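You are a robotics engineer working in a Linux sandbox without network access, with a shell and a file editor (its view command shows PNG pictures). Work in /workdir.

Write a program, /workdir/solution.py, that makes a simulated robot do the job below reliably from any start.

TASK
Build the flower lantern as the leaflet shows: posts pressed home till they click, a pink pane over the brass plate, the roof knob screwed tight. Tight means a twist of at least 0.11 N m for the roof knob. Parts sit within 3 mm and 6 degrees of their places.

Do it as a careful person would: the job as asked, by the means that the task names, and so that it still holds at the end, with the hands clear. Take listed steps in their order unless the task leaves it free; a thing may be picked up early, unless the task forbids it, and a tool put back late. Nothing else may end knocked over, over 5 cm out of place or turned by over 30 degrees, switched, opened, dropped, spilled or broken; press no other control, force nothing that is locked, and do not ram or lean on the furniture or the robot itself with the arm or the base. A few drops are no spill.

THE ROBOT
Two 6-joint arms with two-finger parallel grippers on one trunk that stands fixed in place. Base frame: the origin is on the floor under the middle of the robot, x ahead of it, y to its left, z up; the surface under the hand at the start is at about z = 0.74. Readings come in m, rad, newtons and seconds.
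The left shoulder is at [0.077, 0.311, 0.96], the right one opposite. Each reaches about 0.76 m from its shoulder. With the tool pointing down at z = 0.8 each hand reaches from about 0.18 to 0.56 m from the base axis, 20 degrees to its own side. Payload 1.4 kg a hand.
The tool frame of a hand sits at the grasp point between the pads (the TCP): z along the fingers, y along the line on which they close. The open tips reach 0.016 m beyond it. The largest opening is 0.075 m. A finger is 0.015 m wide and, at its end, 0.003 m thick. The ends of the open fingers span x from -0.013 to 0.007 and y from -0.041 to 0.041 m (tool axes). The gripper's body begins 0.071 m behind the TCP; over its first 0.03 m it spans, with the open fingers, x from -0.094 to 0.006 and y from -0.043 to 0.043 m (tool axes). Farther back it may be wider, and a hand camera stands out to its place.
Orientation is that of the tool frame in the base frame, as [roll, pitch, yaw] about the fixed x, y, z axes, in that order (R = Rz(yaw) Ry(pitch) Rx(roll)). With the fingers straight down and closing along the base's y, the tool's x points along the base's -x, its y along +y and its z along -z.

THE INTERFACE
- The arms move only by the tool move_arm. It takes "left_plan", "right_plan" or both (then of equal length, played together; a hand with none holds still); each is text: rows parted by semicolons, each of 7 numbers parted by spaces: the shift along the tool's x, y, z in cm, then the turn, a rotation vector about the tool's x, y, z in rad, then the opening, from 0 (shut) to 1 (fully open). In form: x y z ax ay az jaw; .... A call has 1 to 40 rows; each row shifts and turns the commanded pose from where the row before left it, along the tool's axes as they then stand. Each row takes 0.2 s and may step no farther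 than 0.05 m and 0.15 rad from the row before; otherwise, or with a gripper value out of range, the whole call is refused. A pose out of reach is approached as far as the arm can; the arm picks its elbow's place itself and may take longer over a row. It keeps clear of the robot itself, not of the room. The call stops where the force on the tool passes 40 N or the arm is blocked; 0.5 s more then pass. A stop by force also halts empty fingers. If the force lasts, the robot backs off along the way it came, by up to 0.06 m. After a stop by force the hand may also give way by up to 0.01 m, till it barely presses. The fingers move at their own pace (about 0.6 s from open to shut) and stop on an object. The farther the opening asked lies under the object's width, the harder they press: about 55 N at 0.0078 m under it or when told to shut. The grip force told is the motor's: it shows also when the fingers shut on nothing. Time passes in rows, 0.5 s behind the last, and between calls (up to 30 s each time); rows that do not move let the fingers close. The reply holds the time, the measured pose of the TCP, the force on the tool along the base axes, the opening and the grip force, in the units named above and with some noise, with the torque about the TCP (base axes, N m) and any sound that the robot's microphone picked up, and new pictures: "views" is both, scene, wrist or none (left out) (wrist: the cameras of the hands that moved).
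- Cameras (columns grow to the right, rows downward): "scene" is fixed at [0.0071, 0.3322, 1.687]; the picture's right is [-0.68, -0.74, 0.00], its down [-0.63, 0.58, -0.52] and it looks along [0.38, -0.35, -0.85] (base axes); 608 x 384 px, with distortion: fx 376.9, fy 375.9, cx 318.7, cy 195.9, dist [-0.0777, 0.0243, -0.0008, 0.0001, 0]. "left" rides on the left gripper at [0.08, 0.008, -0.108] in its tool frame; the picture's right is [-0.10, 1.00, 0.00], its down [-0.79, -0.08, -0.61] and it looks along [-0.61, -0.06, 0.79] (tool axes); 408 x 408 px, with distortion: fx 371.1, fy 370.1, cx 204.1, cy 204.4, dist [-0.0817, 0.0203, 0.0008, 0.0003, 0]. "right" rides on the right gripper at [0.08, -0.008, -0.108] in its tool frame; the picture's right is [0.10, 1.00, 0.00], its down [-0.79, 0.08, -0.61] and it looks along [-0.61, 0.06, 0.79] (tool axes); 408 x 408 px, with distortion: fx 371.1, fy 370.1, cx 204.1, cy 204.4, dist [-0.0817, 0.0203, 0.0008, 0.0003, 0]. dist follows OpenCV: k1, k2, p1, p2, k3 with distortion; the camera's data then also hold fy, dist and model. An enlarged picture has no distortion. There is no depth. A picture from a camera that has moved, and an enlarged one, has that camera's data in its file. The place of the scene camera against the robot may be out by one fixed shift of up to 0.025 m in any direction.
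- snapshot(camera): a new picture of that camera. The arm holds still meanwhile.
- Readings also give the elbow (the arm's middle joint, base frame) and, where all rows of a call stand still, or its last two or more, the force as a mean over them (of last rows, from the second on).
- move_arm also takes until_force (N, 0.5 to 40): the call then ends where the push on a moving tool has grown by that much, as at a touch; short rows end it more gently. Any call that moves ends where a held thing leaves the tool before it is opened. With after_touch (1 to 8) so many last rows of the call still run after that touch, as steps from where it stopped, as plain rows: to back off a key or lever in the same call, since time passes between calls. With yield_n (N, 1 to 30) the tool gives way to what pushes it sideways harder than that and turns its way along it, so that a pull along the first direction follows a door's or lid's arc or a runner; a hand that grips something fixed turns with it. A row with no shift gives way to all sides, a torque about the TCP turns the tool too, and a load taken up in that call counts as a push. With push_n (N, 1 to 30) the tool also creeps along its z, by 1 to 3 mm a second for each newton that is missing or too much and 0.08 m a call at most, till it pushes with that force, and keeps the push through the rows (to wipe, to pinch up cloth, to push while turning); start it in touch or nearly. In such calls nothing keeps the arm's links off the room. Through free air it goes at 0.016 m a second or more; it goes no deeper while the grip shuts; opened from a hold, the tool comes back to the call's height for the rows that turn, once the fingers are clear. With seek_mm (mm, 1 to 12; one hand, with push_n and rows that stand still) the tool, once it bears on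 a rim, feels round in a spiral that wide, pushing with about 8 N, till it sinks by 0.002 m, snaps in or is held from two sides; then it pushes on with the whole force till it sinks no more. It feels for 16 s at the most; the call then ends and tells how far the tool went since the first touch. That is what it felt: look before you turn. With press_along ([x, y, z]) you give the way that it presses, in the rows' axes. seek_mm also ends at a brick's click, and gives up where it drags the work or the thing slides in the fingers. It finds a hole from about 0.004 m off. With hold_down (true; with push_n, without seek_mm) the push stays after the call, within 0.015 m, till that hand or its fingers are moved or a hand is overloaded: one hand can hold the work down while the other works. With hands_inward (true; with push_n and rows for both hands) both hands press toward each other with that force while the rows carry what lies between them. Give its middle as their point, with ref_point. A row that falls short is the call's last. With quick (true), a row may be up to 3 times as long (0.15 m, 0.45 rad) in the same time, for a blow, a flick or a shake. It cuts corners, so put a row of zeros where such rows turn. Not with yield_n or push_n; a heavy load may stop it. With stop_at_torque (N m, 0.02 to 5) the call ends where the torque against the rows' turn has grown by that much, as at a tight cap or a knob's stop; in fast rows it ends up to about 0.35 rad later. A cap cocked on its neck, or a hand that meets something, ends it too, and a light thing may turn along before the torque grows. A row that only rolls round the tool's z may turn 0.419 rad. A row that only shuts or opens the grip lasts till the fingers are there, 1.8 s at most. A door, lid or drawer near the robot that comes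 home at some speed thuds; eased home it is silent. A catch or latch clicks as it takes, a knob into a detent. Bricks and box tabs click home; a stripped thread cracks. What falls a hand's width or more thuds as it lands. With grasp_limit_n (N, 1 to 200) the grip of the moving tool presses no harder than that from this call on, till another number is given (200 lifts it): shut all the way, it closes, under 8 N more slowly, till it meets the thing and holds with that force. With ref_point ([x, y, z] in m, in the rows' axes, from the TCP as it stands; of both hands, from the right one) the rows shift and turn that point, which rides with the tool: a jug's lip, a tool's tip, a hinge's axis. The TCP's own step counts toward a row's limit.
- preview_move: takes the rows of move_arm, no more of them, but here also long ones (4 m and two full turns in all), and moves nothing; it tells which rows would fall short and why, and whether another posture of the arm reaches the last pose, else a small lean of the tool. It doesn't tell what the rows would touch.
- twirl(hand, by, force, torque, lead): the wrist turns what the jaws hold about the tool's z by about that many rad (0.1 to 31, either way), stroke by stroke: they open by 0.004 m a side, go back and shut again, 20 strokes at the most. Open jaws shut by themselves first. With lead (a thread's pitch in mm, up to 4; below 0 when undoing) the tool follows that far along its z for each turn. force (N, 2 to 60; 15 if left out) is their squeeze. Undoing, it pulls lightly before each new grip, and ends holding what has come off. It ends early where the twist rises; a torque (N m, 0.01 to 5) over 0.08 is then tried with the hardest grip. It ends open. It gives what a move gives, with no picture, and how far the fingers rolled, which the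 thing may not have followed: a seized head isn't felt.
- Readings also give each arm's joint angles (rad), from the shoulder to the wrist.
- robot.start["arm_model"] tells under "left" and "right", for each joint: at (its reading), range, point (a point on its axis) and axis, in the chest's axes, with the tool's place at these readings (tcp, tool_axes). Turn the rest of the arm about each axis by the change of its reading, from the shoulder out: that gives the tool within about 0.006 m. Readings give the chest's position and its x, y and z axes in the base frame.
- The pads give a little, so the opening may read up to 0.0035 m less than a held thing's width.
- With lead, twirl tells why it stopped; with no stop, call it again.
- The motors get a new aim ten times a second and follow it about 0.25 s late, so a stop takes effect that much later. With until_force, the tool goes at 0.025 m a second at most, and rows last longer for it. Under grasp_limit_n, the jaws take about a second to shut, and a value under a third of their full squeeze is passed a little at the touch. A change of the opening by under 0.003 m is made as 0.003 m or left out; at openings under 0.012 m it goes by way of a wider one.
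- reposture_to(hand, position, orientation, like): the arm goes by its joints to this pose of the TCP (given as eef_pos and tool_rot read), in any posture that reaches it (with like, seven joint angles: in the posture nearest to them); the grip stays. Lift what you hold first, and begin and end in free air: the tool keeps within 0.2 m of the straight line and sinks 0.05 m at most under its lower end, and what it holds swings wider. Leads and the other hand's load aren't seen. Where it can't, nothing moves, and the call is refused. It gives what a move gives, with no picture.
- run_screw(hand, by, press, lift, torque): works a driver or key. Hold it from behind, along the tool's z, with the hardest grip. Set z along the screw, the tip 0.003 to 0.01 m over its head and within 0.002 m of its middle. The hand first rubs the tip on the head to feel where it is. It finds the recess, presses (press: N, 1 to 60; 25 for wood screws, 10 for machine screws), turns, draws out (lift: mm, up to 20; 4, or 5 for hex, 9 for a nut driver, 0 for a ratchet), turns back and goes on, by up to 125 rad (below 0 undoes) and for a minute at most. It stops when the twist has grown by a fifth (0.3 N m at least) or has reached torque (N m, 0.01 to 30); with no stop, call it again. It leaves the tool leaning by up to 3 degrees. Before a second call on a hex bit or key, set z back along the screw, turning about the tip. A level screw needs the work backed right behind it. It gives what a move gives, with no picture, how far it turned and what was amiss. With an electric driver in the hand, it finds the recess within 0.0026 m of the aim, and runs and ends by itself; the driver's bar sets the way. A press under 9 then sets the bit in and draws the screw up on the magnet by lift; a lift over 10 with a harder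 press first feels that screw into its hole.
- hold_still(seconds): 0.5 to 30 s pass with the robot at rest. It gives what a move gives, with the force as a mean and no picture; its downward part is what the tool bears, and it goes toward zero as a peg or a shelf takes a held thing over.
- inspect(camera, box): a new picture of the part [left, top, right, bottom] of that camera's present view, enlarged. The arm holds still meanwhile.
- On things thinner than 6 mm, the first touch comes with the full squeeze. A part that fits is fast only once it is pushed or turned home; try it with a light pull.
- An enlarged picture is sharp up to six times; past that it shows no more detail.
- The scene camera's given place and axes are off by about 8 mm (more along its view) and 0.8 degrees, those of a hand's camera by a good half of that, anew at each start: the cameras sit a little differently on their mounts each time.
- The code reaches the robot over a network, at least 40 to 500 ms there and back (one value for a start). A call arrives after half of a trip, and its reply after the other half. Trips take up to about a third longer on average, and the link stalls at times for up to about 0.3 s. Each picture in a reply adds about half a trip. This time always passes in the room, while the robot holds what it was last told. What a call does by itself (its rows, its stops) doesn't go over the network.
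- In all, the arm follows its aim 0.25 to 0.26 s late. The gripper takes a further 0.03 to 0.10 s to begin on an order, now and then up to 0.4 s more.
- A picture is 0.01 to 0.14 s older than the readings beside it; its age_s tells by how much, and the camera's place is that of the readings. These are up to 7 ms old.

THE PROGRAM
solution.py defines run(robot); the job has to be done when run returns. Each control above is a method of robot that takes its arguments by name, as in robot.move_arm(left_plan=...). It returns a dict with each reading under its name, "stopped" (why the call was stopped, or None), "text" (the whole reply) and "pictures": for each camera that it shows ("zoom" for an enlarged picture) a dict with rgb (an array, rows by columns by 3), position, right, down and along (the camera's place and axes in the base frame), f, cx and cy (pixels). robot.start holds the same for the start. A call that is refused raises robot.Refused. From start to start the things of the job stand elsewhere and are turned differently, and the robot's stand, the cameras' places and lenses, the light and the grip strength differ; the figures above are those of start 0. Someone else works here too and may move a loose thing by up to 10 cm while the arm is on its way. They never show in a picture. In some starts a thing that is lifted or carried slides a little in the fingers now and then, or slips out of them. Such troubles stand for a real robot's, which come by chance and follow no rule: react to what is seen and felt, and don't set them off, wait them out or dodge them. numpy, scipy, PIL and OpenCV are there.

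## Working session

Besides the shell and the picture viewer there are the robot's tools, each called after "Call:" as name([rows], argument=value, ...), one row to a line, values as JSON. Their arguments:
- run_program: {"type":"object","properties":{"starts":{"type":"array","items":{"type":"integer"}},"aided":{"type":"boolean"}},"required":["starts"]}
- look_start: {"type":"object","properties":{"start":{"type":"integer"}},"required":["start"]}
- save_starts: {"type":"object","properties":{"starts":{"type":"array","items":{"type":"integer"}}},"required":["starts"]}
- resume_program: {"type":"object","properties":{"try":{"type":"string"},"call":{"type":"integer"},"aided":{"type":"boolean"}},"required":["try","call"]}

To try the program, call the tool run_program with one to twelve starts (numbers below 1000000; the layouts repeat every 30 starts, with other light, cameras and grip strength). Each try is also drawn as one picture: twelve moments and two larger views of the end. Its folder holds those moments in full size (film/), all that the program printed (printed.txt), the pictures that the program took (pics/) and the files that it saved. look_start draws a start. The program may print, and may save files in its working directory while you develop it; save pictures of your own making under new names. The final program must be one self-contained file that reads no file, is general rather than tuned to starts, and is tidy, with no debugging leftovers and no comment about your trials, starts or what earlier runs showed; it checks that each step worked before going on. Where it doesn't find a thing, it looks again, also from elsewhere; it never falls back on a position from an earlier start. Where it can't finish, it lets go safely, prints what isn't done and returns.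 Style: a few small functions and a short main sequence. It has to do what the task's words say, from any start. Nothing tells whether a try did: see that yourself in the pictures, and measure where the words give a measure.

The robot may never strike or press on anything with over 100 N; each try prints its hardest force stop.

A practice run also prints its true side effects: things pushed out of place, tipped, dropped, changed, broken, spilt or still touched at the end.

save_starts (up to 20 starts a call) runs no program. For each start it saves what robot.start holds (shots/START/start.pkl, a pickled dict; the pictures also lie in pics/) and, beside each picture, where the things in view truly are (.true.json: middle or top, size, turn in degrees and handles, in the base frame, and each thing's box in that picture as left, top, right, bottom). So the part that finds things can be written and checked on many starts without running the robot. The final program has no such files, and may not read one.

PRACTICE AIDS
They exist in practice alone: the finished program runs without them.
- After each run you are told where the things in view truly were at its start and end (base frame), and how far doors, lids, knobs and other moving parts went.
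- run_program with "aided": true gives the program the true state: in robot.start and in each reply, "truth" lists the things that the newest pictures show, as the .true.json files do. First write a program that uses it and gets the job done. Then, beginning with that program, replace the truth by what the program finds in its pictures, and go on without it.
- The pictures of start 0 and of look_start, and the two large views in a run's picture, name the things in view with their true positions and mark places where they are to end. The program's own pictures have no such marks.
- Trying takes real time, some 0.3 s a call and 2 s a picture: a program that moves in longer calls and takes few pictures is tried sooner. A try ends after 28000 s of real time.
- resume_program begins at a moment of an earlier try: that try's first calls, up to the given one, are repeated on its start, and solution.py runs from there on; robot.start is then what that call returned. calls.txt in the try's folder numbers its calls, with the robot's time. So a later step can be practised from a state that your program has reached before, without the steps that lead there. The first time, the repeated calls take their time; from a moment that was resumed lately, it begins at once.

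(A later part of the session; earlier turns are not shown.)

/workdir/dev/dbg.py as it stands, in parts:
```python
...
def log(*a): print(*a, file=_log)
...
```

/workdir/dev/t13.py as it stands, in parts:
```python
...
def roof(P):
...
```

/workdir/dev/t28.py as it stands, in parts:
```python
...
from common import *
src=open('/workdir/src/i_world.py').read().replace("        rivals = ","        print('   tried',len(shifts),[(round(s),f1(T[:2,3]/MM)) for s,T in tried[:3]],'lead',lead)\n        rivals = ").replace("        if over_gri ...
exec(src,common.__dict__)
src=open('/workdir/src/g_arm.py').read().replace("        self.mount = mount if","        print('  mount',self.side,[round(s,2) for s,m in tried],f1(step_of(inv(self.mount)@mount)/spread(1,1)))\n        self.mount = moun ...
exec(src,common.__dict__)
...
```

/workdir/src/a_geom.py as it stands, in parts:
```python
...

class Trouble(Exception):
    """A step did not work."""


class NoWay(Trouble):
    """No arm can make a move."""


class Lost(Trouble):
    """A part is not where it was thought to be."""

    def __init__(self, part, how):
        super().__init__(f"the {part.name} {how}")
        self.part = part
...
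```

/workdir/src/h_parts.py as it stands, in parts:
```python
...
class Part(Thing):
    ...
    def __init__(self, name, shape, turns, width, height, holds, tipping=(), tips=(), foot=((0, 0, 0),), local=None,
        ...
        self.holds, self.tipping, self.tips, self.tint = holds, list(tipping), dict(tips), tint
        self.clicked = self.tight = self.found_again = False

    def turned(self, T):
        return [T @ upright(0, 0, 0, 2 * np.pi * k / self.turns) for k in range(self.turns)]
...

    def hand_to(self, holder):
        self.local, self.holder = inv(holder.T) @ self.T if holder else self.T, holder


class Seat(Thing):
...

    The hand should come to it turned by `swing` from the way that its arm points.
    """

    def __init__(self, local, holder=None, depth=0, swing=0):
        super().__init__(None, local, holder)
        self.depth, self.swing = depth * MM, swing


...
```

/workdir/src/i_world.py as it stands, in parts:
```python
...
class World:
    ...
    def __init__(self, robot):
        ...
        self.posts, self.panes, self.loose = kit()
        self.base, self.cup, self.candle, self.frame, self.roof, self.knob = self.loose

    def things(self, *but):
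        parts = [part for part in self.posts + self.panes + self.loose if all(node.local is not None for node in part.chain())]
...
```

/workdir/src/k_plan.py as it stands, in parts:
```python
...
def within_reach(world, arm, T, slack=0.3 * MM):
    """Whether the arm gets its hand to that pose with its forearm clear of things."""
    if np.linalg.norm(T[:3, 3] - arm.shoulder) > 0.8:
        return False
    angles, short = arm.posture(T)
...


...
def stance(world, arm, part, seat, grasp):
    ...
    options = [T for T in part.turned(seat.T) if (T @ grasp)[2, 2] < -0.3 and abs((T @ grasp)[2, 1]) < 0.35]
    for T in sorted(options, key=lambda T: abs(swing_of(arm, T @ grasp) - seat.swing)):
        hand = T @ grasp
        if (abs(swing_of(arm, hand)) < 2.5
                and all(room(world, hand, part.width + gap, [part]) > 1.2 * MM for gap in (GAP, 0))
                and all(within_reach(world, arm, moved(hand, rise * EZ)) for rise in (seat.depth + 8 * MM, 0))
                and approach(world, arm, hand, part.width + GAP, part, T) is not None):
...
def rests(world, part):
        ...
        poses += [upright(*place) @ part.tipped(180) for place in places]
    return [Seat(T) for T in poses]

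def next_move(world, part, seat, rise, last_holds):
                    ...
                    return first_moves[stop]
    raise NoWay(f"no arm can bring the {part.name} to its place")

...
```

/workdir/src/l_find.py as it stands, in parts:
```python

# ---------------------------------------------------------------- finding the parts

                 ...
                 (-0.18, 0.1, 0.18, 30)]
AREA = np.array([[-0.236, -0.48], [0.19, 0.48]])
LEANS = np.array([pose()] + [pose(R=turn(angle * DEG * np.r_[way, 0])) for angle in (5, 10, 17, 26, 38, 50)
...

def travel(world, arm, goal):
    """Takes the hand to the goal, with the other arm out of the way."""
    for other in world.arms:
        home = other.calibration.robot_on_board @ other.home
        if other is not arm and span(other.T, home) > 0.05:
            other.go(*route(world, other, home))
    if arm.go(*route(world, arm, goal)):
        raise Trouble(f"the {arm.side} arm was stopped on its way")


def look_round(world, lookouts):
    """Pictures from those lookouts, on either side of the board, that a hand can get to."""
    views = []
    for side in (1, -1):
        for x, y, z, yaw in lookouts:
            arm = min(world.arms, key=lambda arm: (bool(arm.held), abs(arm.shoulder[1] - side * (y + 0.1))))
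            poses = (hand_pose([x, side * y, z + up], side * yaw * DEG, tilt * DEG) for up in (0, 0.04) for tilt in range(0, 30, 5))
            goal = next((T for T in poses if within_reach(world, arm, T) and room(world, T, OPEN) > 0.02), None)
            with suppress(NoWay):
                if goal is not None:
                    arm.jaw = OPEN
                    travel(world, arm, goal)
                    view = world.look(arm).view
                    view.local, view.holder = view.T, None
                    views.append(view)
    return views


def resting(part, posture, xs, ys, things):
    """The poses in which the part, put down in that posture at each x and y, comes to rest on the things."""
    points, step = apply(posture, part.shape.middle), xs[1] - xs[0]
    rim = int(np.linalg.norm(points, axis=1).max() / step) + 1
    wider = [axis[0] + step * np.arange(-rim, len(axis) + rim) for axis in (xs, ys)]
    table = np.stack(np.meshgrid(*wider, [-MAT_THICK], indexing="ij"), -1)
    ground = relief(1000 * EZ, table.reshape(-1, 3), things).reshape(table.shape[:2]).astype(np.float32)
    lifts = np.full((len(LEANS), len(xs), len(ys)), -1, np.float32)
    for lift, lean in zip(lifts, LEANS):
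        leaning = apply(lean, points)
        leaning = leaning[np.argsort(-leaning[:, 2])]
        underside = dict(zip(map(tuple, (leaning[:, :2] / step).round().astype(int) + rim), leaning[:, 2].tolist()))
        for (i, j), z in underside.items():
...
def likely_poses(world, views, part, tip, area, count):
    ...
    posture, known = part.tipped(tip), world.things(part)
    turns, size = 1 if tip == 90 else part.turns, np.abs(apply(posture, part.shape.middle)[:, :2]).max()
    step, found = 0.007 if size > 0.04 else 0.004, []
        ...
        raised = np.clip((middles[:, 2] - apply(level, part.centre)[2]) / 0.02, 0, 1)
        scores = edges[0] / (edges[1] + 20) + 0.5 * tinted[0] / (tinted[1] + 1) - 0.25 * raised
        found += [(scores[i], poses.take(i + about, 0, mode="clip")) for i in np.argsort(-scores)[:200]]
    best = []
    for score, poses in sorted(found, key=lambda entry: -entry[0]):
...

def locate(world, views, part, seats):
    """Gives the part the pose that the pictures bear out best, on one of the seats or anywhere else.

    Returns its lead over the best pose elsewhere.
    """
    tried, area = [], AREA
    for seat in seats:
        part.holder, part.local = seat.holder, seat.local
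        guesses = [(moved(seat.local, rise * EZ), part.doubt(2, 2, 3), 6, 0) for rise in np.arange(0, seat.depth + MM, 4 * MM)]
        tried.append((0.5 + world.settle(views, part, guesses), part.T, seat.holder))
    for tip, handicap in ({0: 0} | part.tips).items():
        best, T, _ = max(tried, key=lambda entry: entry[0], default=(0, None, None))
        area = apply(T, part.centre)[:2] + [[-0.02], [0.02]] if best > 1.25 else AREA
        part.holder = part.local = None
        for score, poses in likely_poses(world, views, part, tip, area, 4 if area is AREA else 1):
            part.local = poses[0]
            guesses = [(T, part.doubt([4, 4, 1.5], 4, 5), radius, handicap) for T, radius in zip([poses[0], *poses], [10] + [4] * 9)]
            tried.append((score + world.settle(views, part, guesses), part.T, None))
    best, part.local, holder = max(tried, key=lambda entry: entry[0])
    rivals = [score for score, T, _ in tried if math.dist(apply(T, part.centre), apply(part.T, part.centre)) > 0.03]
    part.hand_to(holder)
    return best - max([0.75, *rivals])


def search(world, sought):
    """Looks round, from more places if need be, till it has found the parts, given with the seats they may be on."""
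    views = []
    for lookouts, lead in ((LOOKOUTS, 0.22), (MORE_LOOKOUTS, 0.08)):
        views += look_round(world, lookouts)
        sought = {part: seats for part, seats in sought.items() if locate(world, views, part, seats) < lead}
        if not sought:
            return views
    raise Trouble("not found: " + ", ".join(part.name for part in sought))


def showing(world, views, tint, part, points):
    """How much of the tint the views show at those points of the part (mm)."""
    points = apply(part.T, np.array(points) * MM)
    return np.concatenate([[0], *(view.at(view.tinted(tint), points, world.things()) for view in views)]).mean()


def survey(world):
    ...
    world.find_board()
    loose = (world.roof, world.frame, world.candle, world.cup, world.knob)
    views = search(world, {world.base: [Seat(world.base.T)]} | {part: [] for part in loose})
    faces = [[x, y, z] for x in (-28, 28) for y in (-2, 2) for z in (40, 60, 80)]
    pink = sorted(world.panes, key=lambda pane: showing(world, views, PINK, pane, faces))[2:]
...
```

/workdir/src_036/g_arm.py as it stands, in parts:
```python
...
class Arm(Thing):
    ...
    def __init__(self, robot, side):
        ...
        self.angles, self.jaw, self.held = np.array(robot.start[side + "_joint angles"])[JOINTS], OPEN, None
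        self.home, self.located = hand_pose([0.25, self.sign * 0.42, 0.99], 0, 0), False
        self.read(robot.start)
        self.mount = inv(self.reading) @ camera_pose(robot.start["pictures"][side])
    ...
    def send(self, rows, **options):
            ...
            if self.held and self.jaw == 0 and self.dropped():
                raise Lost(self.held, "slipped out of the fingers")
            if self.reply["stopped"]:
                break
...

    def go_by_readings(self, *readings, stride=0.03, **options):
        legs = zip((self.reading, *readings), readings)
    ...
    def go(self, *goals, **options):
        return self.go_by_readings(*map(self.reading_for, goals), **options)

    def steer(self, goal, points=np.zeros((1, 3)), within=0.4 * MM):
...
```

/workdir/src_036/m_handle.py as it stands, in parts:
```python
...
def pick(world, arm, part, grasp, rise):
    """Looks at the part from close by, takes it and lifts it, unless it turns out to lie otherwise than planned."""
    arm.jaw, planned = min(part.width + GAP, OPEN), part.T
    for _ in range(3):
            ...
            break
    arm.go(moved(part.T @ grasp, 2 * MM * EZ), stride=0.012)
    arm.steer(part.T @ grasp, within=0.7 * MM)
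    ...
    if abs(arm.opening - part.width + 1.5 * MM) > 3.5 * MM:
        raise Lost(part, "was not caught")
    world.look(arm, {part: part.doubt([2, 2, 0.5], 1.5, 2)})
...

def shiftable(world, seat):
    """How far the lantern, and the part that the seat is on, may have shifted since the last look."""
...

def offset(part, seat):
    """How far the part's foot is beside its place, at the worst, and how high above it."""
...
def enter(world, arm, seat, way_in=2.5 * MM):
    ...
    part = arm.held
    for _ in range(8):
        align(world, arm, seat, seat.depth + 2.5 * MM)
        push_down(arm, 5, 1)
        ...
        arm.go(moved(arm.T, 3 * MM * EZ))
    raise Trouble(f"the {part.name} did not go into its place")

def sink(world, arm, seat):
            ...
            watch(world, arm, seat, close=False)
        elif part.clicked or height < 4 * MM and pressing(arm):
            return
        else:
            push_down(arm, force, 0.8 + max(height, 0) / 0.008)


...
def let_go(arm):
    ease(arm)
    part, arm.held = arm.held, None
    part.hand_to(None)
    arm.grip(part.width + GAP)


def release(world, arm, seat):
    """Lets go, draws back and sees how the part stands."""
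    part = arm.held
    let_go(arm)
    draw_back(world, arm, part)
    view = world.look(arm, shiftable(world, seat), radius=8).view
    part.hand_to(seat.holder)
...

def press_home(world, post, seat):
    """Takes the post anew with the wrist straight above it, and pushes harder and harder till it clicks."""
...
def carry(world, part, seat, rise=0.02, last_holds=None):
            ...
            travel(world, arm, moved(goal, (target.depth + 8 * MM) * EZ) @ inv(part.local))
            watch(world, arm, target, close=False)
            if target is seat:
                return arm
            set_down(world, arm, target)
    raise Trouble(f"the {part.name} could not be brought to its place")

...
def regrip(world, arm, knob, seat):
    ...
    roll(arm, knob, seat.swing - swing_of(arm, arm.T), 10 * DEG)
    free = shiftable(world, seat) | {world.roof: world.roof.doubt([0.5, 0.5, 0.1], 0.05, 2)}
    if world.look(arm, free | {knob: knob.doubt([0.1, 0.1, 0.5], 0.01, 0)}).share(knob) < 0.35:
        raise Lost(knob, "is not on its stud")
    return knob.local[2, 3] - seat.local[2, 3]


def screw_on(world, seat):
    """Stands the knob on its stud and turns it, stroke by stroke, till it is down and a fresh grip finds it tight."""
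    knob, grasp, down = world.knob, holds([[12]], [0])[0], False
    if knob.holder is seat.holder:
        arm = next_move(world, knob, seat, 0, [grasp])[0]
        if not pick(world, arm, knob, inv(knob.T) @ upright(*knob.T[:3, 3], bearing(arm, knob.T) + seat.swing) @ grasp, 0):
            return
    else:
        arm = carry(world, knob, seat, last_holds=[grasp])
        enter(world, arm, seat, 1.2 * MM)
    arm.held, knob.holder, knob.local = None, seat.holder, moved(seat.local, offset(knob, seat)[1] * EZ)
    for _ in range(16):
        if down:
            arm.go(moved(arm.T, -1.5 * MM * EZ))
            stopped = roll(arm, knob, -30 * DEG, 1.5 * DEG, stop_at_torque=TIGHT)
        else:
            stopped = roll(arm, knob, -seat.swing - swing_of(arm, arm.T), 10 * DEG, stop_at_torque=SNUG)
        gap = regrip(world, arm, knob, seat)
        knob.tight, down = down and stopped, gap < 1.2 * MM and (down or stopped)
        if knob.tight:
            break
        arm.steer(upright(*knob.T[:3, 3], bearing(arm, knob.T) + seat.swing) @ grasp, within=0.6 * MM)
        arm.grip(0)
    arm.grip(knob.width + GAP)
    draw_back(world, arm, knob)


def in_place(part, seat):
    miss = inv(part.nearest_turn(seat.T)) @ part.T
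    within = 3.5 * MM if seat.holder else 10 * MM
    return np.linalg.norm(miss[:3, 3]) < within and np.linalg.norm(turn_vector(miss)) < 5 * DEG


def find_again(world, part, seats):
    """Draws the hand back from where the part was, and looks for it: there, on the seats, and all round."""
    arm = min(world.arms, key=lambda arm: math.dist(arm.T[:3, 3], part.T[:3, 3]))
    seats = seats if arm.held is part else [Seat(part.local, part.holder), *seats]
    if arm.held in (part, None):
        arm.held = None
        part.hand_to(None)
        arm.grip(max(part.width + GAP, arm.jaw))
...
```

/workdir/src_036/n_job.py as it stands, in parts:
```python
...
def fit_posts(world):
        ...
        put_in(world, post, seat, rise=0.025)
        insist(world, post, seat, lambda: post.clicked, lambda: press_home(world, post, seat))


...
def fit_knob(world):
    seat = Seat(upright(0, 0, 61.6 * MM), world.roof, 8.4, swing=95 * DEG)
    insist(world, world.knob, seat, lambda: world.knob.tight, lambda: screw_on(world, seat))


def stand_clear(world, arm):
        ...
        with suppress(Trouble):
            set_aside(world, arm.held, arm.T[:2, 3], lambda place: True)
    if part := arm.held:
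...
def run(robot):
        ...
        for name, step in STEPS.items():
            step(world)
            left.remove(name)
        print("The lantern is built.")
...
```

View /workdir/v/a.png

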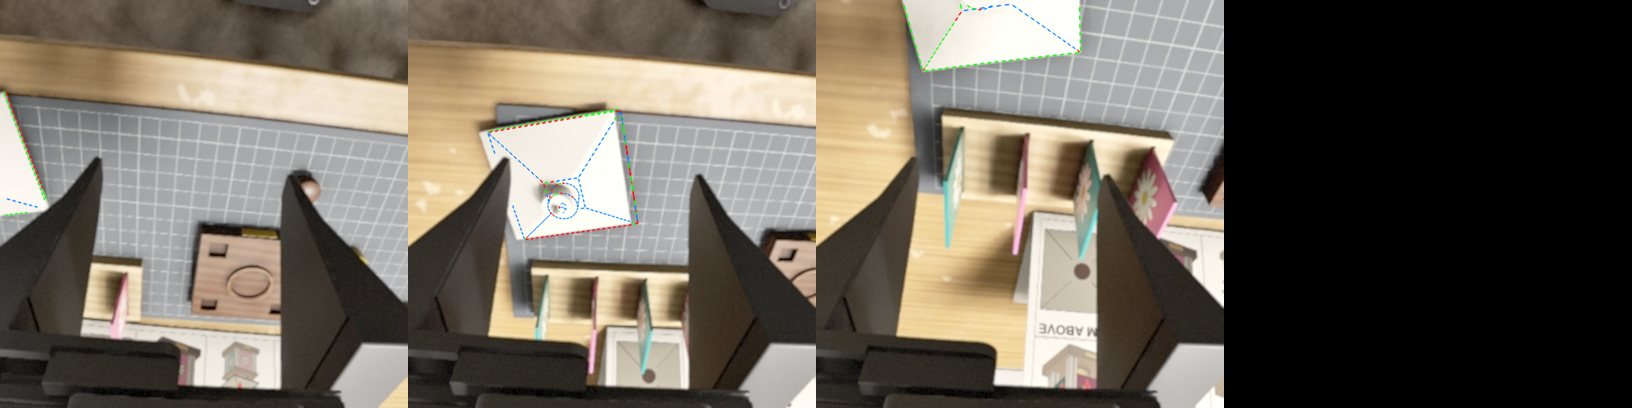

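```bash
cd /workdir/dev; ./lg 036_start62 '== frame' 34 150; echo; ./lg 036_start65 '##### panes' 50 150 | tail -24
```

```text
== frame c 525 t 671.4
  chose left  tilt 10.0 -46.4,-1.6,19.0 headings 52.6,-.2
  n0527 pick l board 54/54  .8,-.4,.1,.1,.1,0
  settled frame .91 -.2,-.1,.2,0,.2,.2
  n0532 pick l board 39/39  .6,-.5,.4,0,.1,-.1 | frame 114/129 1.2,.4,-.1,.1,-.1,0
  picked True .028 -1.1,.1,-.3,-.1,0,-.1
  n0536 watch l board 150/150  .3,.3,0,0,.1,.1 | base 2/2 -.2,-.1,0,0,0,-.2 | frame 109/129 0,0,0,0,0,0
  n0539 watch l board 144/150  -.5,.9,.5,-.2,0,0 | base 2/2 -.3,-.5,0,0,0,-.3 | frame 144/177 0,0,.1,0,-.1,0
  n0549 watch l board 148/148  1.0,.2,.6,-.1,.2,.1 | base 3/3 -.1,-.4,0,0,0,-.5 | frame 132/176 0,0,.1,0,-.1,0
  n0552 watch l board 152/152  -.1,-.2,.2,0,0,0 | base 2/2 0,.1,0,0,0,.2 | frame 129/177 0,0,0,0,0,0
  aligned .3,-.4,11.3,.2,0,.1 -2.6,3.6,-1.7
  pushed 5 .4,-.2,6.1,.1,-.1,.1 5.0,-6.2,5.5
  n0555 watch l board 147/147  -.2,.3,-.1,-.1,-.1,0 | base 2/2 .1,.1,0,0,0,-.1 | frame 95/129 0,0,0,0,0,0
  n0560 watch l board 148/148  .6,.1,.1,-.1,.1,.1 | base 2/2 .1,-.3,0,0,0,-.1 | frame 106/176 .1,0,0,0,0,0
  aligned -.1,0,9.9,-.5,.2,0 -6.4,6.9,-2.8
  pushed 5 .1,0,8.2,-.6,.1,0 .9,-3.1,3.9
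  SHIFTED .6,.7,-.7,.9,-.1,.1
  n0563 watch l board 145/145  .1,0,-.1,0,0,0 | base 2/2 -.1,-.1,0,0,0,-.1 | frame 94/128 .1,0,0,0,0,0
  n0573 watch l board 147/147  .9,-.4,.3,0,.1,.2 | base 2/2 0,-.1,0,0,0,-.1 | frame 131/175 0,.1,0,.1,0,.1
  n0578 watch l board 148/148  0,.3,.3,-.1,0,0 | base 2/2 0,-.3,0,0,0,-.2 | frame 129/175 0,0,0,0,0,0
  n0581 watch l board 148/148  -.2,.4,.1,-.1,0,0 | base 2/2 -.1,0,0,0,0,.1 | frame 125/175 0,0,0,0,-.1,0
  aligned -.8,.1,10.6,0,.2,0 -4.2,6.0,-2.5
  pushed 5 -1.5,.4,6.5,0,-.1,.3 2.1,-2.9,3.8
  n0584 watch l board 145/145  .3,0,.1,0,0,.1 | base 3/3 0,0,0,0,0,-.1 | frame 90/128 0,0,0,0,0,0
  n0589 watch l board 147/147  -.6,1.0,.5,-.1,0,-.1 | base 1/2 .1,-.1,0,0,0,.1 | frame 126/175 0,0,0,0,-.1,0
  n0596 watch l board 148/148  0,.3,.2,0,0,0 | base 1/2 .1,-.3,0,0,0,-.3 | frame 124/175 0,0,0,.1,0,0
  n0607 watch l board 148/148  0,.9,.7,-.1,.1,0 | base 1/2 0,-.4,0,0,0,-.4 | frame 126/175 0,0,0,.1,0,0
  n0618 watch l board 147/147  .3,0,0,0,0,0 | base 0/2 .2,.3,0,0,0,.3 | frame 128/175 0,0,0,.1,0,0
  aligned -.4,-.6,11.6,0,.2,-.3 -4.7,6.4,-2.3
  pushed 5 -.5,-.6,7.8,-.1,-.1,-.3 4.1,-5.4,6.7
  n0621 watch l board 144/144  0,.1,-.2,0,0,0 | base 1/2 -.2,-.1,0,0,0,-.2 | frame 99/128 0,0,0,0,0,0
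  n0630 watch l board 147/147  .2,.2,.2,-.1,0,.1 | base 0/2 .2,.1,0,0,0,.1 | frame 133/176 .1,0,.1,0,-.1,0
  aligned .1,-.1,11.2,.2,-.1,-.4 -5.7,6.3,-2.2
  pushed 5 -.6,-.7,6.5,.1,-.2,.1 4.2,-3.6,4.9

  settled pane .96 -.1,-.9,0,1.3,-.1,-.3
  n0488 pick r board 79/80  -.1,.4,-.3,-.1,0,0 | pane 30/33 -.1,-.1,0,-.2,.1,-.2
  picked True .0025 -.6,.2,-.8,-.4,-.2,-.1
  n0492 watch r board 342/356  .5,0,-.5,.1,0,-.1 | base 36/50 0,.1,0,0,0,-.1 | pane 49/54 0,0,0,0,0,-.1
  n0501 watch r board 409/430  .6,.2,.2,.1,.1,0 | base 76/97 -.1,.1,0,0,0,-.1 | pane 97/118 0,.3,-.1,.1,0,.2
  n0509 watch r board 407/426  -.1,-.9,-.3,.1,0,.1 | base 76/94 .1,.1,0,0,0,0 | pane 104/124 0,.3,0,.2,0,.1
  n0516 watch r board 415/429  -.1,0,-.2,0,-.1,0 | base 74/97 0,-.2,0,0,0,0 | pane 105/124 0,.2,0,.1,0,.1
  aligned .2,.3,101.1,.1,-.1,-.1 -4.0,-3.4,-2.1
  pushed 5 .7,.4,92.0,.1,-.1,0 -2.0,-2.7,-.7
  n0520 watch r board 329/335  .5,-.2,.2,.1,.1,-.1 | base 35/57 .1,-.1,0,0,0,0 | pane 43/46 0,0,0,0,0,0
  entered -.2,-.1,91.8,-.1,0,-.1 -2.0,-2.7,-.7
  n0524 watch r board 284/289  .4,.1,-.4,0,.1,-.1 | base 39/72 .1,0,0,0,0,0 | pane 32/35 0,0,0,0,0,0
  n0528 watch r board 234/243  .5,.3,-.1,.1,.1,-.1 | base 29/76 -.1,.1,0,0,0,.1 | pane 18/21 0,0,0,0,0,0
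  n0531 watch r board 199/203  -.3,-.4,-.1,.1,0,.1 | base 18/60 .2,.1,0,0,0,-.1 | pane 6/9 0,0,0,0,0,0
  FIND base c 531 Lost('the base is not where it was')
  n0533 look_round l board 343/351  .5,-.2,-.2,0,0,.1
  n0535 look_round l board 276/278  -.6,0,-.4,.1,-.2,-.1
  n0537 look_round l board 234/246  -.2,-.3,.2,.2,0,0
  n0539 look_round l board 376/388  -.6,-.1,-.1,0,-.1,.1
  n0541 look_round l board 420/429  -.7,.6,-.2,0,-.1,0
  n0543 look_round l board 454/460  -.2,.5,-.1,-.1,-.1,.1
  n0545 look_round l board 312/326  -.1,.7,.4,-.1,0,-.1
  n0547 look_round l board 284/305  .6,.5,.7,-.1,.2,.1
  located base lead .01 8 on None -126.5,-127.0,11.9 lean 1.6 yaw -.2
```

```bash
cd /workdir/dev; python3 - <<'E'
import glob,re,collections
D=collections.defaultdict(list)
for f in glob.glob('../runs/03[56]*/log.txt'):
    L=open(f).read().split('\n')
    for i,l in enumerate(L):
        if 'picked True' in l:
            w=next((x for x in L[i+1:i+5] if ' watch ' in x),None)
            if not w: continue
            ps=re.findall(r'\| (\w+) (\d+)/(\d+)',w); held=ps[-1][0]
            for n,a,b in ps[:-1]: D[held,n].append((int(a)/(int(b)+3),f'{a}/{b}'))
for k,v in D.items(): print(k,len(v),[x[1] for x in sorted(v)[:9]])
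D=collections.defaultdict(list)
for f in glob.glob('../runs/03[56]*/log.txt'):
    L=open(f).read().split('\n')
    for i,l in enumerate(L):
        m=re.match(r'  settled (\w+) ([\d.-]+)',l)
        if m: D[m[1],L[i-1].split()[1]].append(float(m[2]))
for k,v in sorted(D.items()): print(k,len(v),sorted(v)[:8])
E
```

```text
('cup', 'base') 11 ['116/153', '107/133', '117/145', '120/148', '142/170', '149/177', '146/172', '142/167', '138/162']
('candle', 'cup') 11 ['28/33', '27/31', '28/32', '28/31', '41/46', '29/31', '31/33', '30/31', '30/31']
('candle', 'base') 11 ['99/128', '112/144', '108/137', '50/61', '109/136', '108/130', '122/143', '126/147', '126/143']
('knob', 'base') 23 ['0/0', '0/0', '0/0', '0/0', '0/0', '0/0', '0/0', '0/0', '0/0']
('post', 'base') 41 ['77/127', '32/50', '82/128', '90/138', '83/126', '30/42', '85/123', '92/129', '112/156']
('pane', 'base') 35 ['0/0', '17/37', '17/35', '26/46', '27/44', '24/38', '24/38', '32/50', '32/49']
('frame', 'base') 7 ['0/0', '0/0', '0/0', '1/2', '2/2', '2/2', '2/2']
('roof', 'frame') 6 ['0/0', '0/0', '0/0', '0/0', '0/0', '0/0']
('roof', 'base') 7 ['0/0', '0/0', '0/0', '0/0', '0/0', '0/0', '0/0']
('knob', 'roof') 5 ['36/163', '106/143', '115/155', '110/142', '112/139']
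('base', 'pick') 12 [0.76, 0.78, 0.79, 0.82, 0.82, 0.82, 0.82, 0.83]
('base', 'release') 11 [0.72, 0.74, 0.74, 0.75, 0.78, 0.79, 0.79, 0.79]
('candle', 'pick') 12 [0.25, 0.61, 0.64, 0.65, 0.65, 0.65, 0.68, 0.68]
('candle', 'release') 11 [0.5, 0.51, 0.52, 0.61, 0.62, 0.63, 0.65, 0.68]
('cup', 'pick') 19 [0.39, 0.63, 0.71, 0.73, 0.74, 0.75, 0.77, 0.77]
('cup', 'release') 11 [0.87, 0.89, 0.91, 0.91, 0.91, 0.91, 0.91, 0.92]
('frame', 'pick') 7 [0.81, 0.81, 0.82, 0.85, 0.88, 0.89, 0.91]
('frame', 'release') 7 [0.73, 0.82, 0.83, 0.86, 0.87, 0.88, 0.88]
('knob', 'pick') 32 [0.27, 0.48, 0.54, 0.55, 0.56, 0.61, 0.61, 0.63]
('knob', 'release') 18 [0.2, 0.53, 0.57, 0.58, 0.58, 0.6, 0.61, 0.63]
('pane', 'pick') 37 [0.69, 0.71, 0.74, 0.77, 0.79, 0.79, 0.79, 0.8]
('pane', 'release') 35 [0.2, 0.45, 0.49, 0.62, 0.64, 0.68, 0.69, 0.72]
('post', 'pick') 78 [0.43, 0.77, 0.81, 0.84, 0.85, 0.85, 0.85, 0.85]
('post', 'release') 75 [0.75, 0.76, 0.77, 0.78, 0.79, 0.8, 0.8, 0.8]
('roof', 'pick') 7 [0.74, 0.75, 0.78, 0.79, 0.8, 0.82, 0.84]
('roof', 'release') 7 [0.73, 0.74, 0.75, 0.78, 0.79, 0.79, 0.82]
```

```bash
cd /workdir/dev; python3 - <<'E'
from ed import *
span_sub('a_geom.py','class Trouble(','# ------','''class Trouble(Exception):
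    """A step did not work. The parts given with the reason may not be where they were thought to be."""

    def __init__(self, reason, *parts):
        super().__init__(reason)
        self.parts = parts


class NoWay(Trouble):
    """No arm can make a move."""


''')
# arm
sub('g_arm.py','''                raise Lost(self.held, "slipped out of the fingers")
''','''                raise Trouble(f"the {self.held.name} slipped out of the fingers", self.forget())
''')
sub('g_arm.py','''    def go_by_readings(''','''    def forget(self):
        """Leaves the held part where it is, and returns it."""
        part, self.held = self.held, None
        part.hand_to(None)
        return part

    def go_by_readings(''')
sub('g_arm.py','''        return self.go_by_readings(*map(self.reading_for, goals), **options)
''','''        stopped = self.go_by_readings(*map(self.reading_for, goals), **options)
        if "out of reach" in self.reply["text"] and math.dist(self.T[:3, 3], goals[-1][:3, 3]) > 15 * MM:
            self.barred.append(goals[-1])
            raise Trouble(f"the {self.side} arm fell short")
        return stopped
''')
sub('g_arm.py','''        self.home, self.located = hand_pose([0.25, self.sign * 0.42, 0.99], 0, 0), False
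''','''        self.home, self.located, self.barred = hand_pose([0.25, self.sign * 0.42, 0.99], 0, 0), False, []
''')
# parts
sub('h_parts.py','''        self.clicked = self.tight = self.found_again = False
''','''        self.clicked = self.tight = self.found_again = False
        self.seats, self.fitted = [] if local is None else [Seat(local, depth=10)], False
''')
sub('h_parts.py','''    def hand_to(self, holder):''','''    def nearby(self):
        """Guesses for its pose, if it may have shifted a little."""
        shifts = np.r_[[[0, 0]], 3.5 * ROUND[::6], 8 * ROUND[::4]] * MM
        return [(moved(self.local, [x, y, 0]), self.doubt([3, 3, 0.5], 1.5, 3), 12, 4 * np.hypot(x, y)) for x, y in shifts]

    def hand_to(self, holder):''')
sub('h_parts.py','''    The hand should come to it turned by `swing` from the way that its arm points.
    """

    def __init__(self, local, holder=None, depth=0, swing=0):
        super().__init__(None, local, holder)
        self.depth, self.swing = depth * MM, swing
''','''    The hand should come to it turned by `swing` from the way that its arm points, and reach `play` (mm) beyond it.
    """

    def __init__(self, local, holder=None, depth=0, swing=0, play=0):
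        super().__init__(None, local, holder)
        self.depth, self.swing, self.play = depth * MM, swing, play * MM
''')
sub('i_world.py','''        self.base, self.cup, self.candle, self.frame, self.roof, self.knob = self.loose
''','''        self.base, self.cup, self.candle, self.frame, self.roof, self.knob = self.loose
        self.doubted = []
''')
# plan
sub('k_plan.py','''    if np.linalg.norm(T[:3, 3] - arm.shoulder) > 0.8:
''','''    if np.linalg.norm(T[:3, 3] - arm.shoulder) > 0.8 or any(span(T, bar) < 0.03 - 6 * slack for bar in arm.barred):
''')
sub('k_plan.py','''    for T in sorted(options, key=lambda T: abs(swing_of(arm, T @ grasp) - seat.swing)):
''','''    shifts = [(seat.depth + 8 * MM) * EZ, 0 * EZ, *(seat.play * way for way in (EX, -EX, EY, -EY) if seat.play)]
    for T in sorted(options, key=lambda T: abs(swing_of(arm, T @ grasp) - seat.swing)):
''')
sub('k_plan.py','''all(within_reach(world, arm, moved(hand, rise * EZ)) for rise in (seat.depth + 8 * MM, 0))''','''all(within_reach(world, arm, moved(hand, shift)) for shift in shifts)''')
sub('k_plan.py','''    return [Seat(T) for T in poses]''','''    return [Seat(T, play=8) for T in poses]''')
sub('k_plan.py','''    raise NoWay(f"no arm can bring the {part.name} to its place")''','''    raise NoWay(f"no arm can bring the {part.name} to its place", part)''')
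# find
span_sub('l_find.py','def travel(','def resting(','''def travel(world, arm, goal):
    """Takes the hand to the goal, with the other arm out of the way."""
    for other in world.arms:
        home = other.calibration.robot_on_board @ other.home
        if other is not arm and span(other.T, home) > 0.05:
            other.go(*route(world, other, home))
    if arm.go(*route(world, arm, goal)):
        near = [part for part in world.loose if part in world.things() and math.dist(part.T[:3, 3], arm.T[:3, 3]) < 0.25]
        raise Trouble(f"the {arm.side} arm was stopped on its way", *(part for part in near if not part.holder))


def look_from(world, arm, poses):
    """A list with the picture from the first of the poses that the hand can get to, or an empty one."""
    goal = next((T for T in poses if within_reach(world, arm, T) and room(world, T, OPEN) > 0.02), None)
    with suppress(NoWay):
        if goal is not None:
            arm.jaw = OPEN
            travel(world, arm, goal)
            view = world.look(arm).view
            view.local, view.holder = view.T, None
            return [view]
    return []


def free_arms(world, y):
    return sorted((arm for arm in world.arms if not arm.held), key=lambda arm: abs(arm.shoulder[1] - y))


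def look_round(world, lookouts):
    """Pictures from those lookouts, on either side of the board, that a hand can get to."""
    views = []
    for side in (1, -1):
        for x, y, z, yaw in lookouts:
            poses = (hand_pose([x, side * y, z + up], side * yaw * DEG, tilt * DEG) for up in (0, 0.04) for tilt in range(0, 30, 5))
            views += look_from(world, free_arms(world, side * (y + 0.1))[0], poses)
    return views


def in_sight(world, arm, T, part):
    """Whether other things leave most of the part open to the camera of a hand at pose T."""
    return hidden((T @ arm.mount)[:3, 3], apply(part.T, part.shape.middle), world.things(part)).mean() < 0.5


def look_closely(world, part, count):
    """Up to so many pictures of the part, from different sides."""
    views, middle = [], apply(part.T, part.centre)
    for arm in free_arms(world, middle[1]):
        for swing in np.array([0, 65, -65, 115, -115, 30, -30]) * DEG:
            poses = (hand_pose(middle, bearing(arm, part.T) + swing, tilt * DEG) @ pose(-far * EZ)
                     for far in (0.1, 0.12, 0.15, 0.19) for tilt in (20, 5, 35, -10))
            if len(views) < count:
                views += look_from(world, arm, (T for T in poses if T[2, 3] > 0.105 and in_sight(world, arm, T, part)))
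    return views


''')
sub('l_find.py','''    turns, size = 1 if tip == 90 else part.turns, np.abs''','''    turns, size = 1 if tip == 90 else max(part.turns, 4), np.abs''')
sub('l_find.py','''- 0.25 * raised
''','''- 0.25 * raised
        scores -= 0.15 * np.arccos(np.minimum(poses[:, 2, :3] @ level[2, :3], 1))
''')
span_sub('l_find.py','def locate(','def showing(','''def locate(world, views, part, seats):
    """Gives the part the pose that the pictures bear out best, on one of the seats or anywhere else.

    Returns its lead over the best pose elsewhere, and over the best in another posture.
    """
    tried = [(0.7, pose([1, 1, 1]), None)]
    for seat in seats:
        part.holder, part.local = seat.holder, seat.local
        guesses = [(moved(seat.local, rise * EZ), part.doubt(2, 2, 3), 6, 0) for rise in np.arange(0, seat.depth + MM, 4 * MM)]
        tried.append((0.5 + world.settle(views, part, guesses), part.T, seat.holder))
    for tip, handicap in ({0: 0} | part.tips).items():
        best, T, _ = max(tried, key=lambda entry: entry[0])
        area = apply(T, part.centre)[:2] + [[-0.02], [0.02]] if best > 1.25 else AREA
        part.holder = part.local = None
        for score, poses in likely_poses(world, views, part, tip, area, 4 if area is AREA else 1):
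            part.local = poses[0]
            guesses = [(T, part.doubt([4, 4, 1.5], 4, 5), radius, handicap + 0.2 * abs(lean_of(T) - tip * DEG))
                       for T in poses for radius in (4, 9)]
            tried.append((score + world.settle(views, part, guesses), part.T, None))
    best, part.local, holder = max(tried[1:], key=lambda entry: entry[0])
    elsewhere = [score for score, T, _ in tried if math.dist(apply(T, part.centre), apply(part.T, part.centre)) > 0.03]
    otherwise = [score for score, T, _ in tried if lean_of(inv(T) @ part.T) > 45 * DEG]
    part.hand_to(holder)
    return best - max(elsewhere), best - max([0, *otherwise])


def search(world, parts, rounds):
    """Takes the parts off the list as it finds them. Each round gives lookouts, and the lead that a find then needs."""
    views = []
    for lookouts, enough in rounds:
        views += look_round(world, lookouts)
        for part in list(parts):
            believed = Seat(part.local, part.holder)
            seats = [seat for seat in [believed, *part.seats] if seat.local is not None]
            lead, clear = locate(world, views, part, seats) if lookouts else (0, 0)
            if lead < 0.25 or clear < 0.15:
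                views += look_closely(world, part, 3)
                lead, _ = locate(world, views, part, seats)
            if lead > enough:
                parts.remove(part)
            else:
                part.local, part.holder = believed.local, believed.holder
        if not parts:
            return views
    raise Trouble("the " + " and the ".join(part.name for part in parts) + " could not be found")


''')
sub('l_find.py','''    loose = (world.roof, world.frame, world.candle, world.cup, world.knob)
    views = search(world, {world.base: [Seat(world.base.T)]} | {part: [] for part in loose})
''','''    views = search(world, [world.base, world.roof, world.frame, world.candle, world.cup, world.knob], ROUNDS)
''')
sub('l_find.py','''AREA = np.array(''','''ROUNDS = [(LOOKOUTS, 0.2), (MORE_LOOKOUTS, 0.1)]
AREA = np.array(''')
# handling
span_sub('m_handle.py','    arm.jaw, planned = min(','    arm.go(moved(part.T @ grasp, 2','''    opening = min(part.width + GAP, OPEN)
    for _ in range(3):
        way_in, before = approach(world, arm, part.T @ grasp, opening, part, part.T), part.local
        if way_in is None:
            return False
        views = [] if in_sight(world, arm, way_in, part) else look_closely(world, part, 1)
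        arm.jaw = opening
        travel(world, arm, way_in)
        if world.settle([*views, world.look(arm).view], part, part.nearby()) < (0.3 if part.found_again else 0.5):
            part.local = before
            raise Trouble(f"the {part.name} is not where it was", part)
        if span(before, part.local) < 6 * MM:
            break
''')
sub('m_handle.py','''"""Looks at the part from close by, takes it and lifts it, unless it turns out to lie otherwise than planned."""''','''"""Looks at the part from close by, takes it and lifts it, unless the hand turns out to have no way in."""''')
sub('m_handle.py','''raise Lost(part, "was not caught")''','''raise Trouble(f"the {part.name} was not caught", part)''')
span_sub('m_handle.py','def shiftable(','def offset(','''def shiftable(world, view, seat):
    """How far the lantern, and the part that the seat is on, may have shifted, so far as the view can tell."""
    free = {part: part.doubt([0.5, 0.5, 0.1], 0.05, 0.5) for part in seat.chain()[1:2]}
    free |= {world.base: world.base.doubt([1, 1, 0.01], 0.01, 1)}
    return {part: doubt * (1 if len(view.visible(part, world.things())) > 15 else 0.02) for part, doubt in free.items()}


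def watch(world, arm, seat, close=True):
    """Measures the held part against the lantern."""
    part, view = arm.held, arm.view()
    follow_hold(world, arm, view)
    free = shiftable(world, view, seat) | {part: in_hand(arm, 0.3, 0.05, 0.3)}
    return world.look(arm, free, part if close else None, radius=8, view=view)


''')
sub('m_handle.py','''    for _ in range(8):
        align(''','''    for _ in range(5):
        align(''')
sub('m_handle.py','''    raise Trouble(f"the {part.name} did not go into its place")''','''    raise Trouble(f"the {part.name} did not go into its place", *seat.chain()[1:], part)''')
sub('m_handle.py','''        elif part.clicked or height < 4 * MM and pressing(arm):
            return
''','''        elif part.clicked or height < 4 * MM and pressing(arm):
            return
        elif height < -10 * MM:
            raise Trouble(f"the {part.name} found nothing to stand on", *seat.chain()[1:], part)
''')
sub('m_handle.py','''    part, arm.held = arm.held, None
    part.hand_to(None)
    arm.grip(part.width + GAP)
''','''    arm.grip(arm.forget().width + GAP)
''')
span_sub('m_handle.py','    view = world.look(arm, shiftable(world, seat), radius=8).view','def press_home','''    view = arm.view()
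    world.look(arm, shiftable(world, view, seat), radius=8, view=view)
    part.hand_to(seat.holder)
    beside = inv(seat.T) @ part.T
    level = seat.local @ upright(*beside[:2, 3], 0, yaw_of(beside))
    guesses = [(level, part.doubt([2, 2, 0.1], 0.1, 2), 12, 0), (part.local, part.doubt(3, 3, 3), 12, 0.12)]
    if world.settle([view], part, guesses if lean_of(seat.T) < 10 * DEG else part.nearby()) < 0.35:
        raise Trouble(f"the {part.name} is not where it was put", part)


''')
sub('m_handle.py','''        release(world, arm, seat)


def carry''','''        release(world, arm, seat)
    if not post.clicked:
        raise Trouble("a post did not click", post)


def carry''')
sub('m_handle.py','''            watch(world, arm, target, close=False)
''','''            fit = watch(world, arm, target, close=False)
            for under in target.chain()[1:]:
                if fit.support(under)[1] > 40 and fit.share(under) < (0.15 if under.found_again else 0.3):
                    raise Trouble(f"the {under.name} is not where it was", *under.chain())
''')
sub('m_handle.py','''    raise Trouble(f"the {part.name} could not be brought to its place")''','''    raise Trouble(f"the {part.name} could not be brought to its place", part)''')
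sub('m_handle.py','''    free = shiftable(world, seat) | {world.roof: world.roof.doubt([0.5, 0.5, 0.1], 0.05, 2)}
    if world.look(arm, free | {knob: knob.doubt([0.1, 0.1, 0.5], 0.01, 0)}).share(knob) < 0.35:
        raise Lost(knob, "is not on its stud")
''','''    view = arm.view()
    free = shiftable(world, view, seat) | {world.roof: world.roof.doubt([0.5, 0.5, 0.1], 0.05, 2)}
    if world.look(arm, free | {knob: knob.doubt([0.1, 0.1, 0.5], 0.01, 0)}, view=view).share(knob) < 0.35:
        raise Trouble("the knob is not on its stud", knob)
''')
span_sub('m_handle.py','def screw_on(',None,'''def screw_on(world, seat):
    """Stands the knob on its stud and turns it, stroke by stroke, till it is down and a fresh grip finds it tight."""
    knob, grasp, down, tight = world.knob, holds([[12]], [0])[0], False, False
    if knob.holder is seat.holder:
        arm = next_move(world, knob, seat, 0, [grasp])[0]
        if not pick(world, arm, knob, inv(knob.T) @ upright(*knob.T[:3, 3], bearing(arm, knob.T) + seat.swing) @ grasp, 0):
            raise NoWay("no hand can get at the knob", knob)
    else:
        arm = carry(world, knob, seat, last_holds=[grasp])
        enter(world, arm, seat, 1.2 * MM)
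    arm.held, knob.holder, knob.local = None, seat.holder, moved(seat.local, offset(knob, seat)[1] * EZ)
    for _ in range(18):
        if down:
            arm.go(moved(arm.T, -1.5 * MM * EZ))
            stopped = roll(arm, knob, -30 * DEG, 1.5 * DEG, stop_at_torque=TIGHT)
        else:
            stopped = roll(arm, knob, -seat.swing - swing_of(arm, arm.T), 10 * DEG, stop_at_torque=SNUG)
        gap = regrip(world, arm, knob, seat)
        tight, down = down and stopped, gap < 1.2 * MM and (down or stopped)
        if tight:
            return draw_back(world, arm, knob)
        arm.steer(upright(*knob.T[:3, 3], bearing(arm, knob.T) + seat.swing) @ grasp, within=0.6 * MM)
        arm.grip(0)
    raise Trouble("the knob is not tight", knob)


def in_place(part, seat):
    miss = inv(part.nearest_turn(seat.T)) @ part.T
    within = 3.5 * MM if seat.holder else 10 * MM
    return (not isinstance(part.holder, Arm) and np.linalg.norm(miss[:3, 3]) < within
            and np.linalg.norm(turn_vector(miss)) < 5 * DEG)


def put_in(world, part, seat, rise=0.02):
    """Puts the part on its seat, unless it is there, and sees that it is."""
    part.seats = [*part.seats[:1], seat]
    if not in_place(part, seat):
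        for other in [arm.held for arm in world.arms if arm.held not in (part, None)]:
            set_aside(world, other, other.T[:2, 3])
        set_down(world, carry(world, part, seat, rise), seat)
    if not in_place(part, seat):
        raise Trouble(f"the {part.name} does not sit in its place", part)
    part.fitted = bool(seat.holder)


def set_aside(world, part, near, suits=lambda place: True):
    """Stands the part on a free place that suits, if an arm can get at it."""
    for place in [place for place in free_places(world, part, near, 0.015) if suits(place)][:9:2]:
        with suppress(NoWay):
            seat = Seat(upright(*place), play=8)
            return set_down(world, carry(world, part, seat), seat)


def recover(world):
    """Finds the parts that are in doubt, and puts back those that have come out of their places in the lantern.

    One that a hand still holds is put down, to be taken anew.
    """
    held = [part for part in world.doubted if part.holder in world.arms]
    doubted = world.doubted = [part for part in world.things() if part in world.doubted and part not in held]
    for part in doubted:
        part.found_again = True
        for arm in world.arms:
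            if not arm.held and math.dist(arm.T[:3, 3], apply(part.T, part.centre)) < 0.07:
                arm.grip(max(part.width + GAP, arm.jaw))
                draw_back(world, arm, part)
    search(world, doubted, [([], 0.35), *ROUNDS])
    for part in held:
        if part not in world.panes:
            set_aside(world, part, part.T[:2, 3])
            search(world, [part] * (not part.holder), [([], 0.35), *ROUNDS])
    for part in world.things(world.board):
        if part.fitted and not in_place(part, part.seats[-1]):
            put_in(world, part, part.seats[-1])


def insist(world, step):
    """Takes the step; after a trouble, it looks anew and tries again."""
    troubles = []
    while True:
        try:
            if troubles:
                recover(world)
            return step(world)
        except Trouble as trouble:
            troubles.append(str(trouble))
            if troubles.count(str(trouble)) > 3 or len(troubles) > 9:
                raise
            world.doubted += trouble.parts
            print(f"Trying again, as {trouble}.")
''')
sub('h_parts.py','self.clicked = self.tight = self.found_again = False\n        self.seats, self.fitted = [] if local is None else [Seat(local, depth=10)], False','self.clicked = self.fitted = self.found_again = False\n        self.seats = [] if local is None else [Seat(local, depth=10)]')
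sub('n_job.py','''        insist(world, post, seat, lambda: post.clicked, lambda: press_home(world, post, seat))
''','''        if not post.clicked:
            press_home(world, post, seat)
''')
sub('n_job.py','''    insist(world, world.knob, seat, lambda: world.knob.tight, lambda: screw_on(world, seat))
''','''    world.knob.seats = [seat]
    screw_on(world, seat)
''')
sub('n_job.py','''set_aside(world, arm.held, arm.T[:2, 3], lambda place: True)''','''set_aside(world, arm.held, arm.T[:2, 3])''')
sub('n_job.py','''            step(world)
''','''            insist(world, step)
''')
E
grep -n "Lost\|tight\b" ../src/*.py
```

```text
../src/m_handle.py:222:    """Stands the knob on its stud and turns it, stroke by stroke, till it is down and a fresh grip finds it tight."""
../src/m_handle.py:223:    knob, grasp, down, tight = world.knob, holds([[12]], [0])[0], False, False
../src/m_handle.py:239:        tight, down = down and stopped, gap < 1.2 * MM and (down or stopped)
../src/m_handle.py:240:        if tight:
../src/m_handle.py:244:    raise Trouble("the knob is not tight", knob)
```

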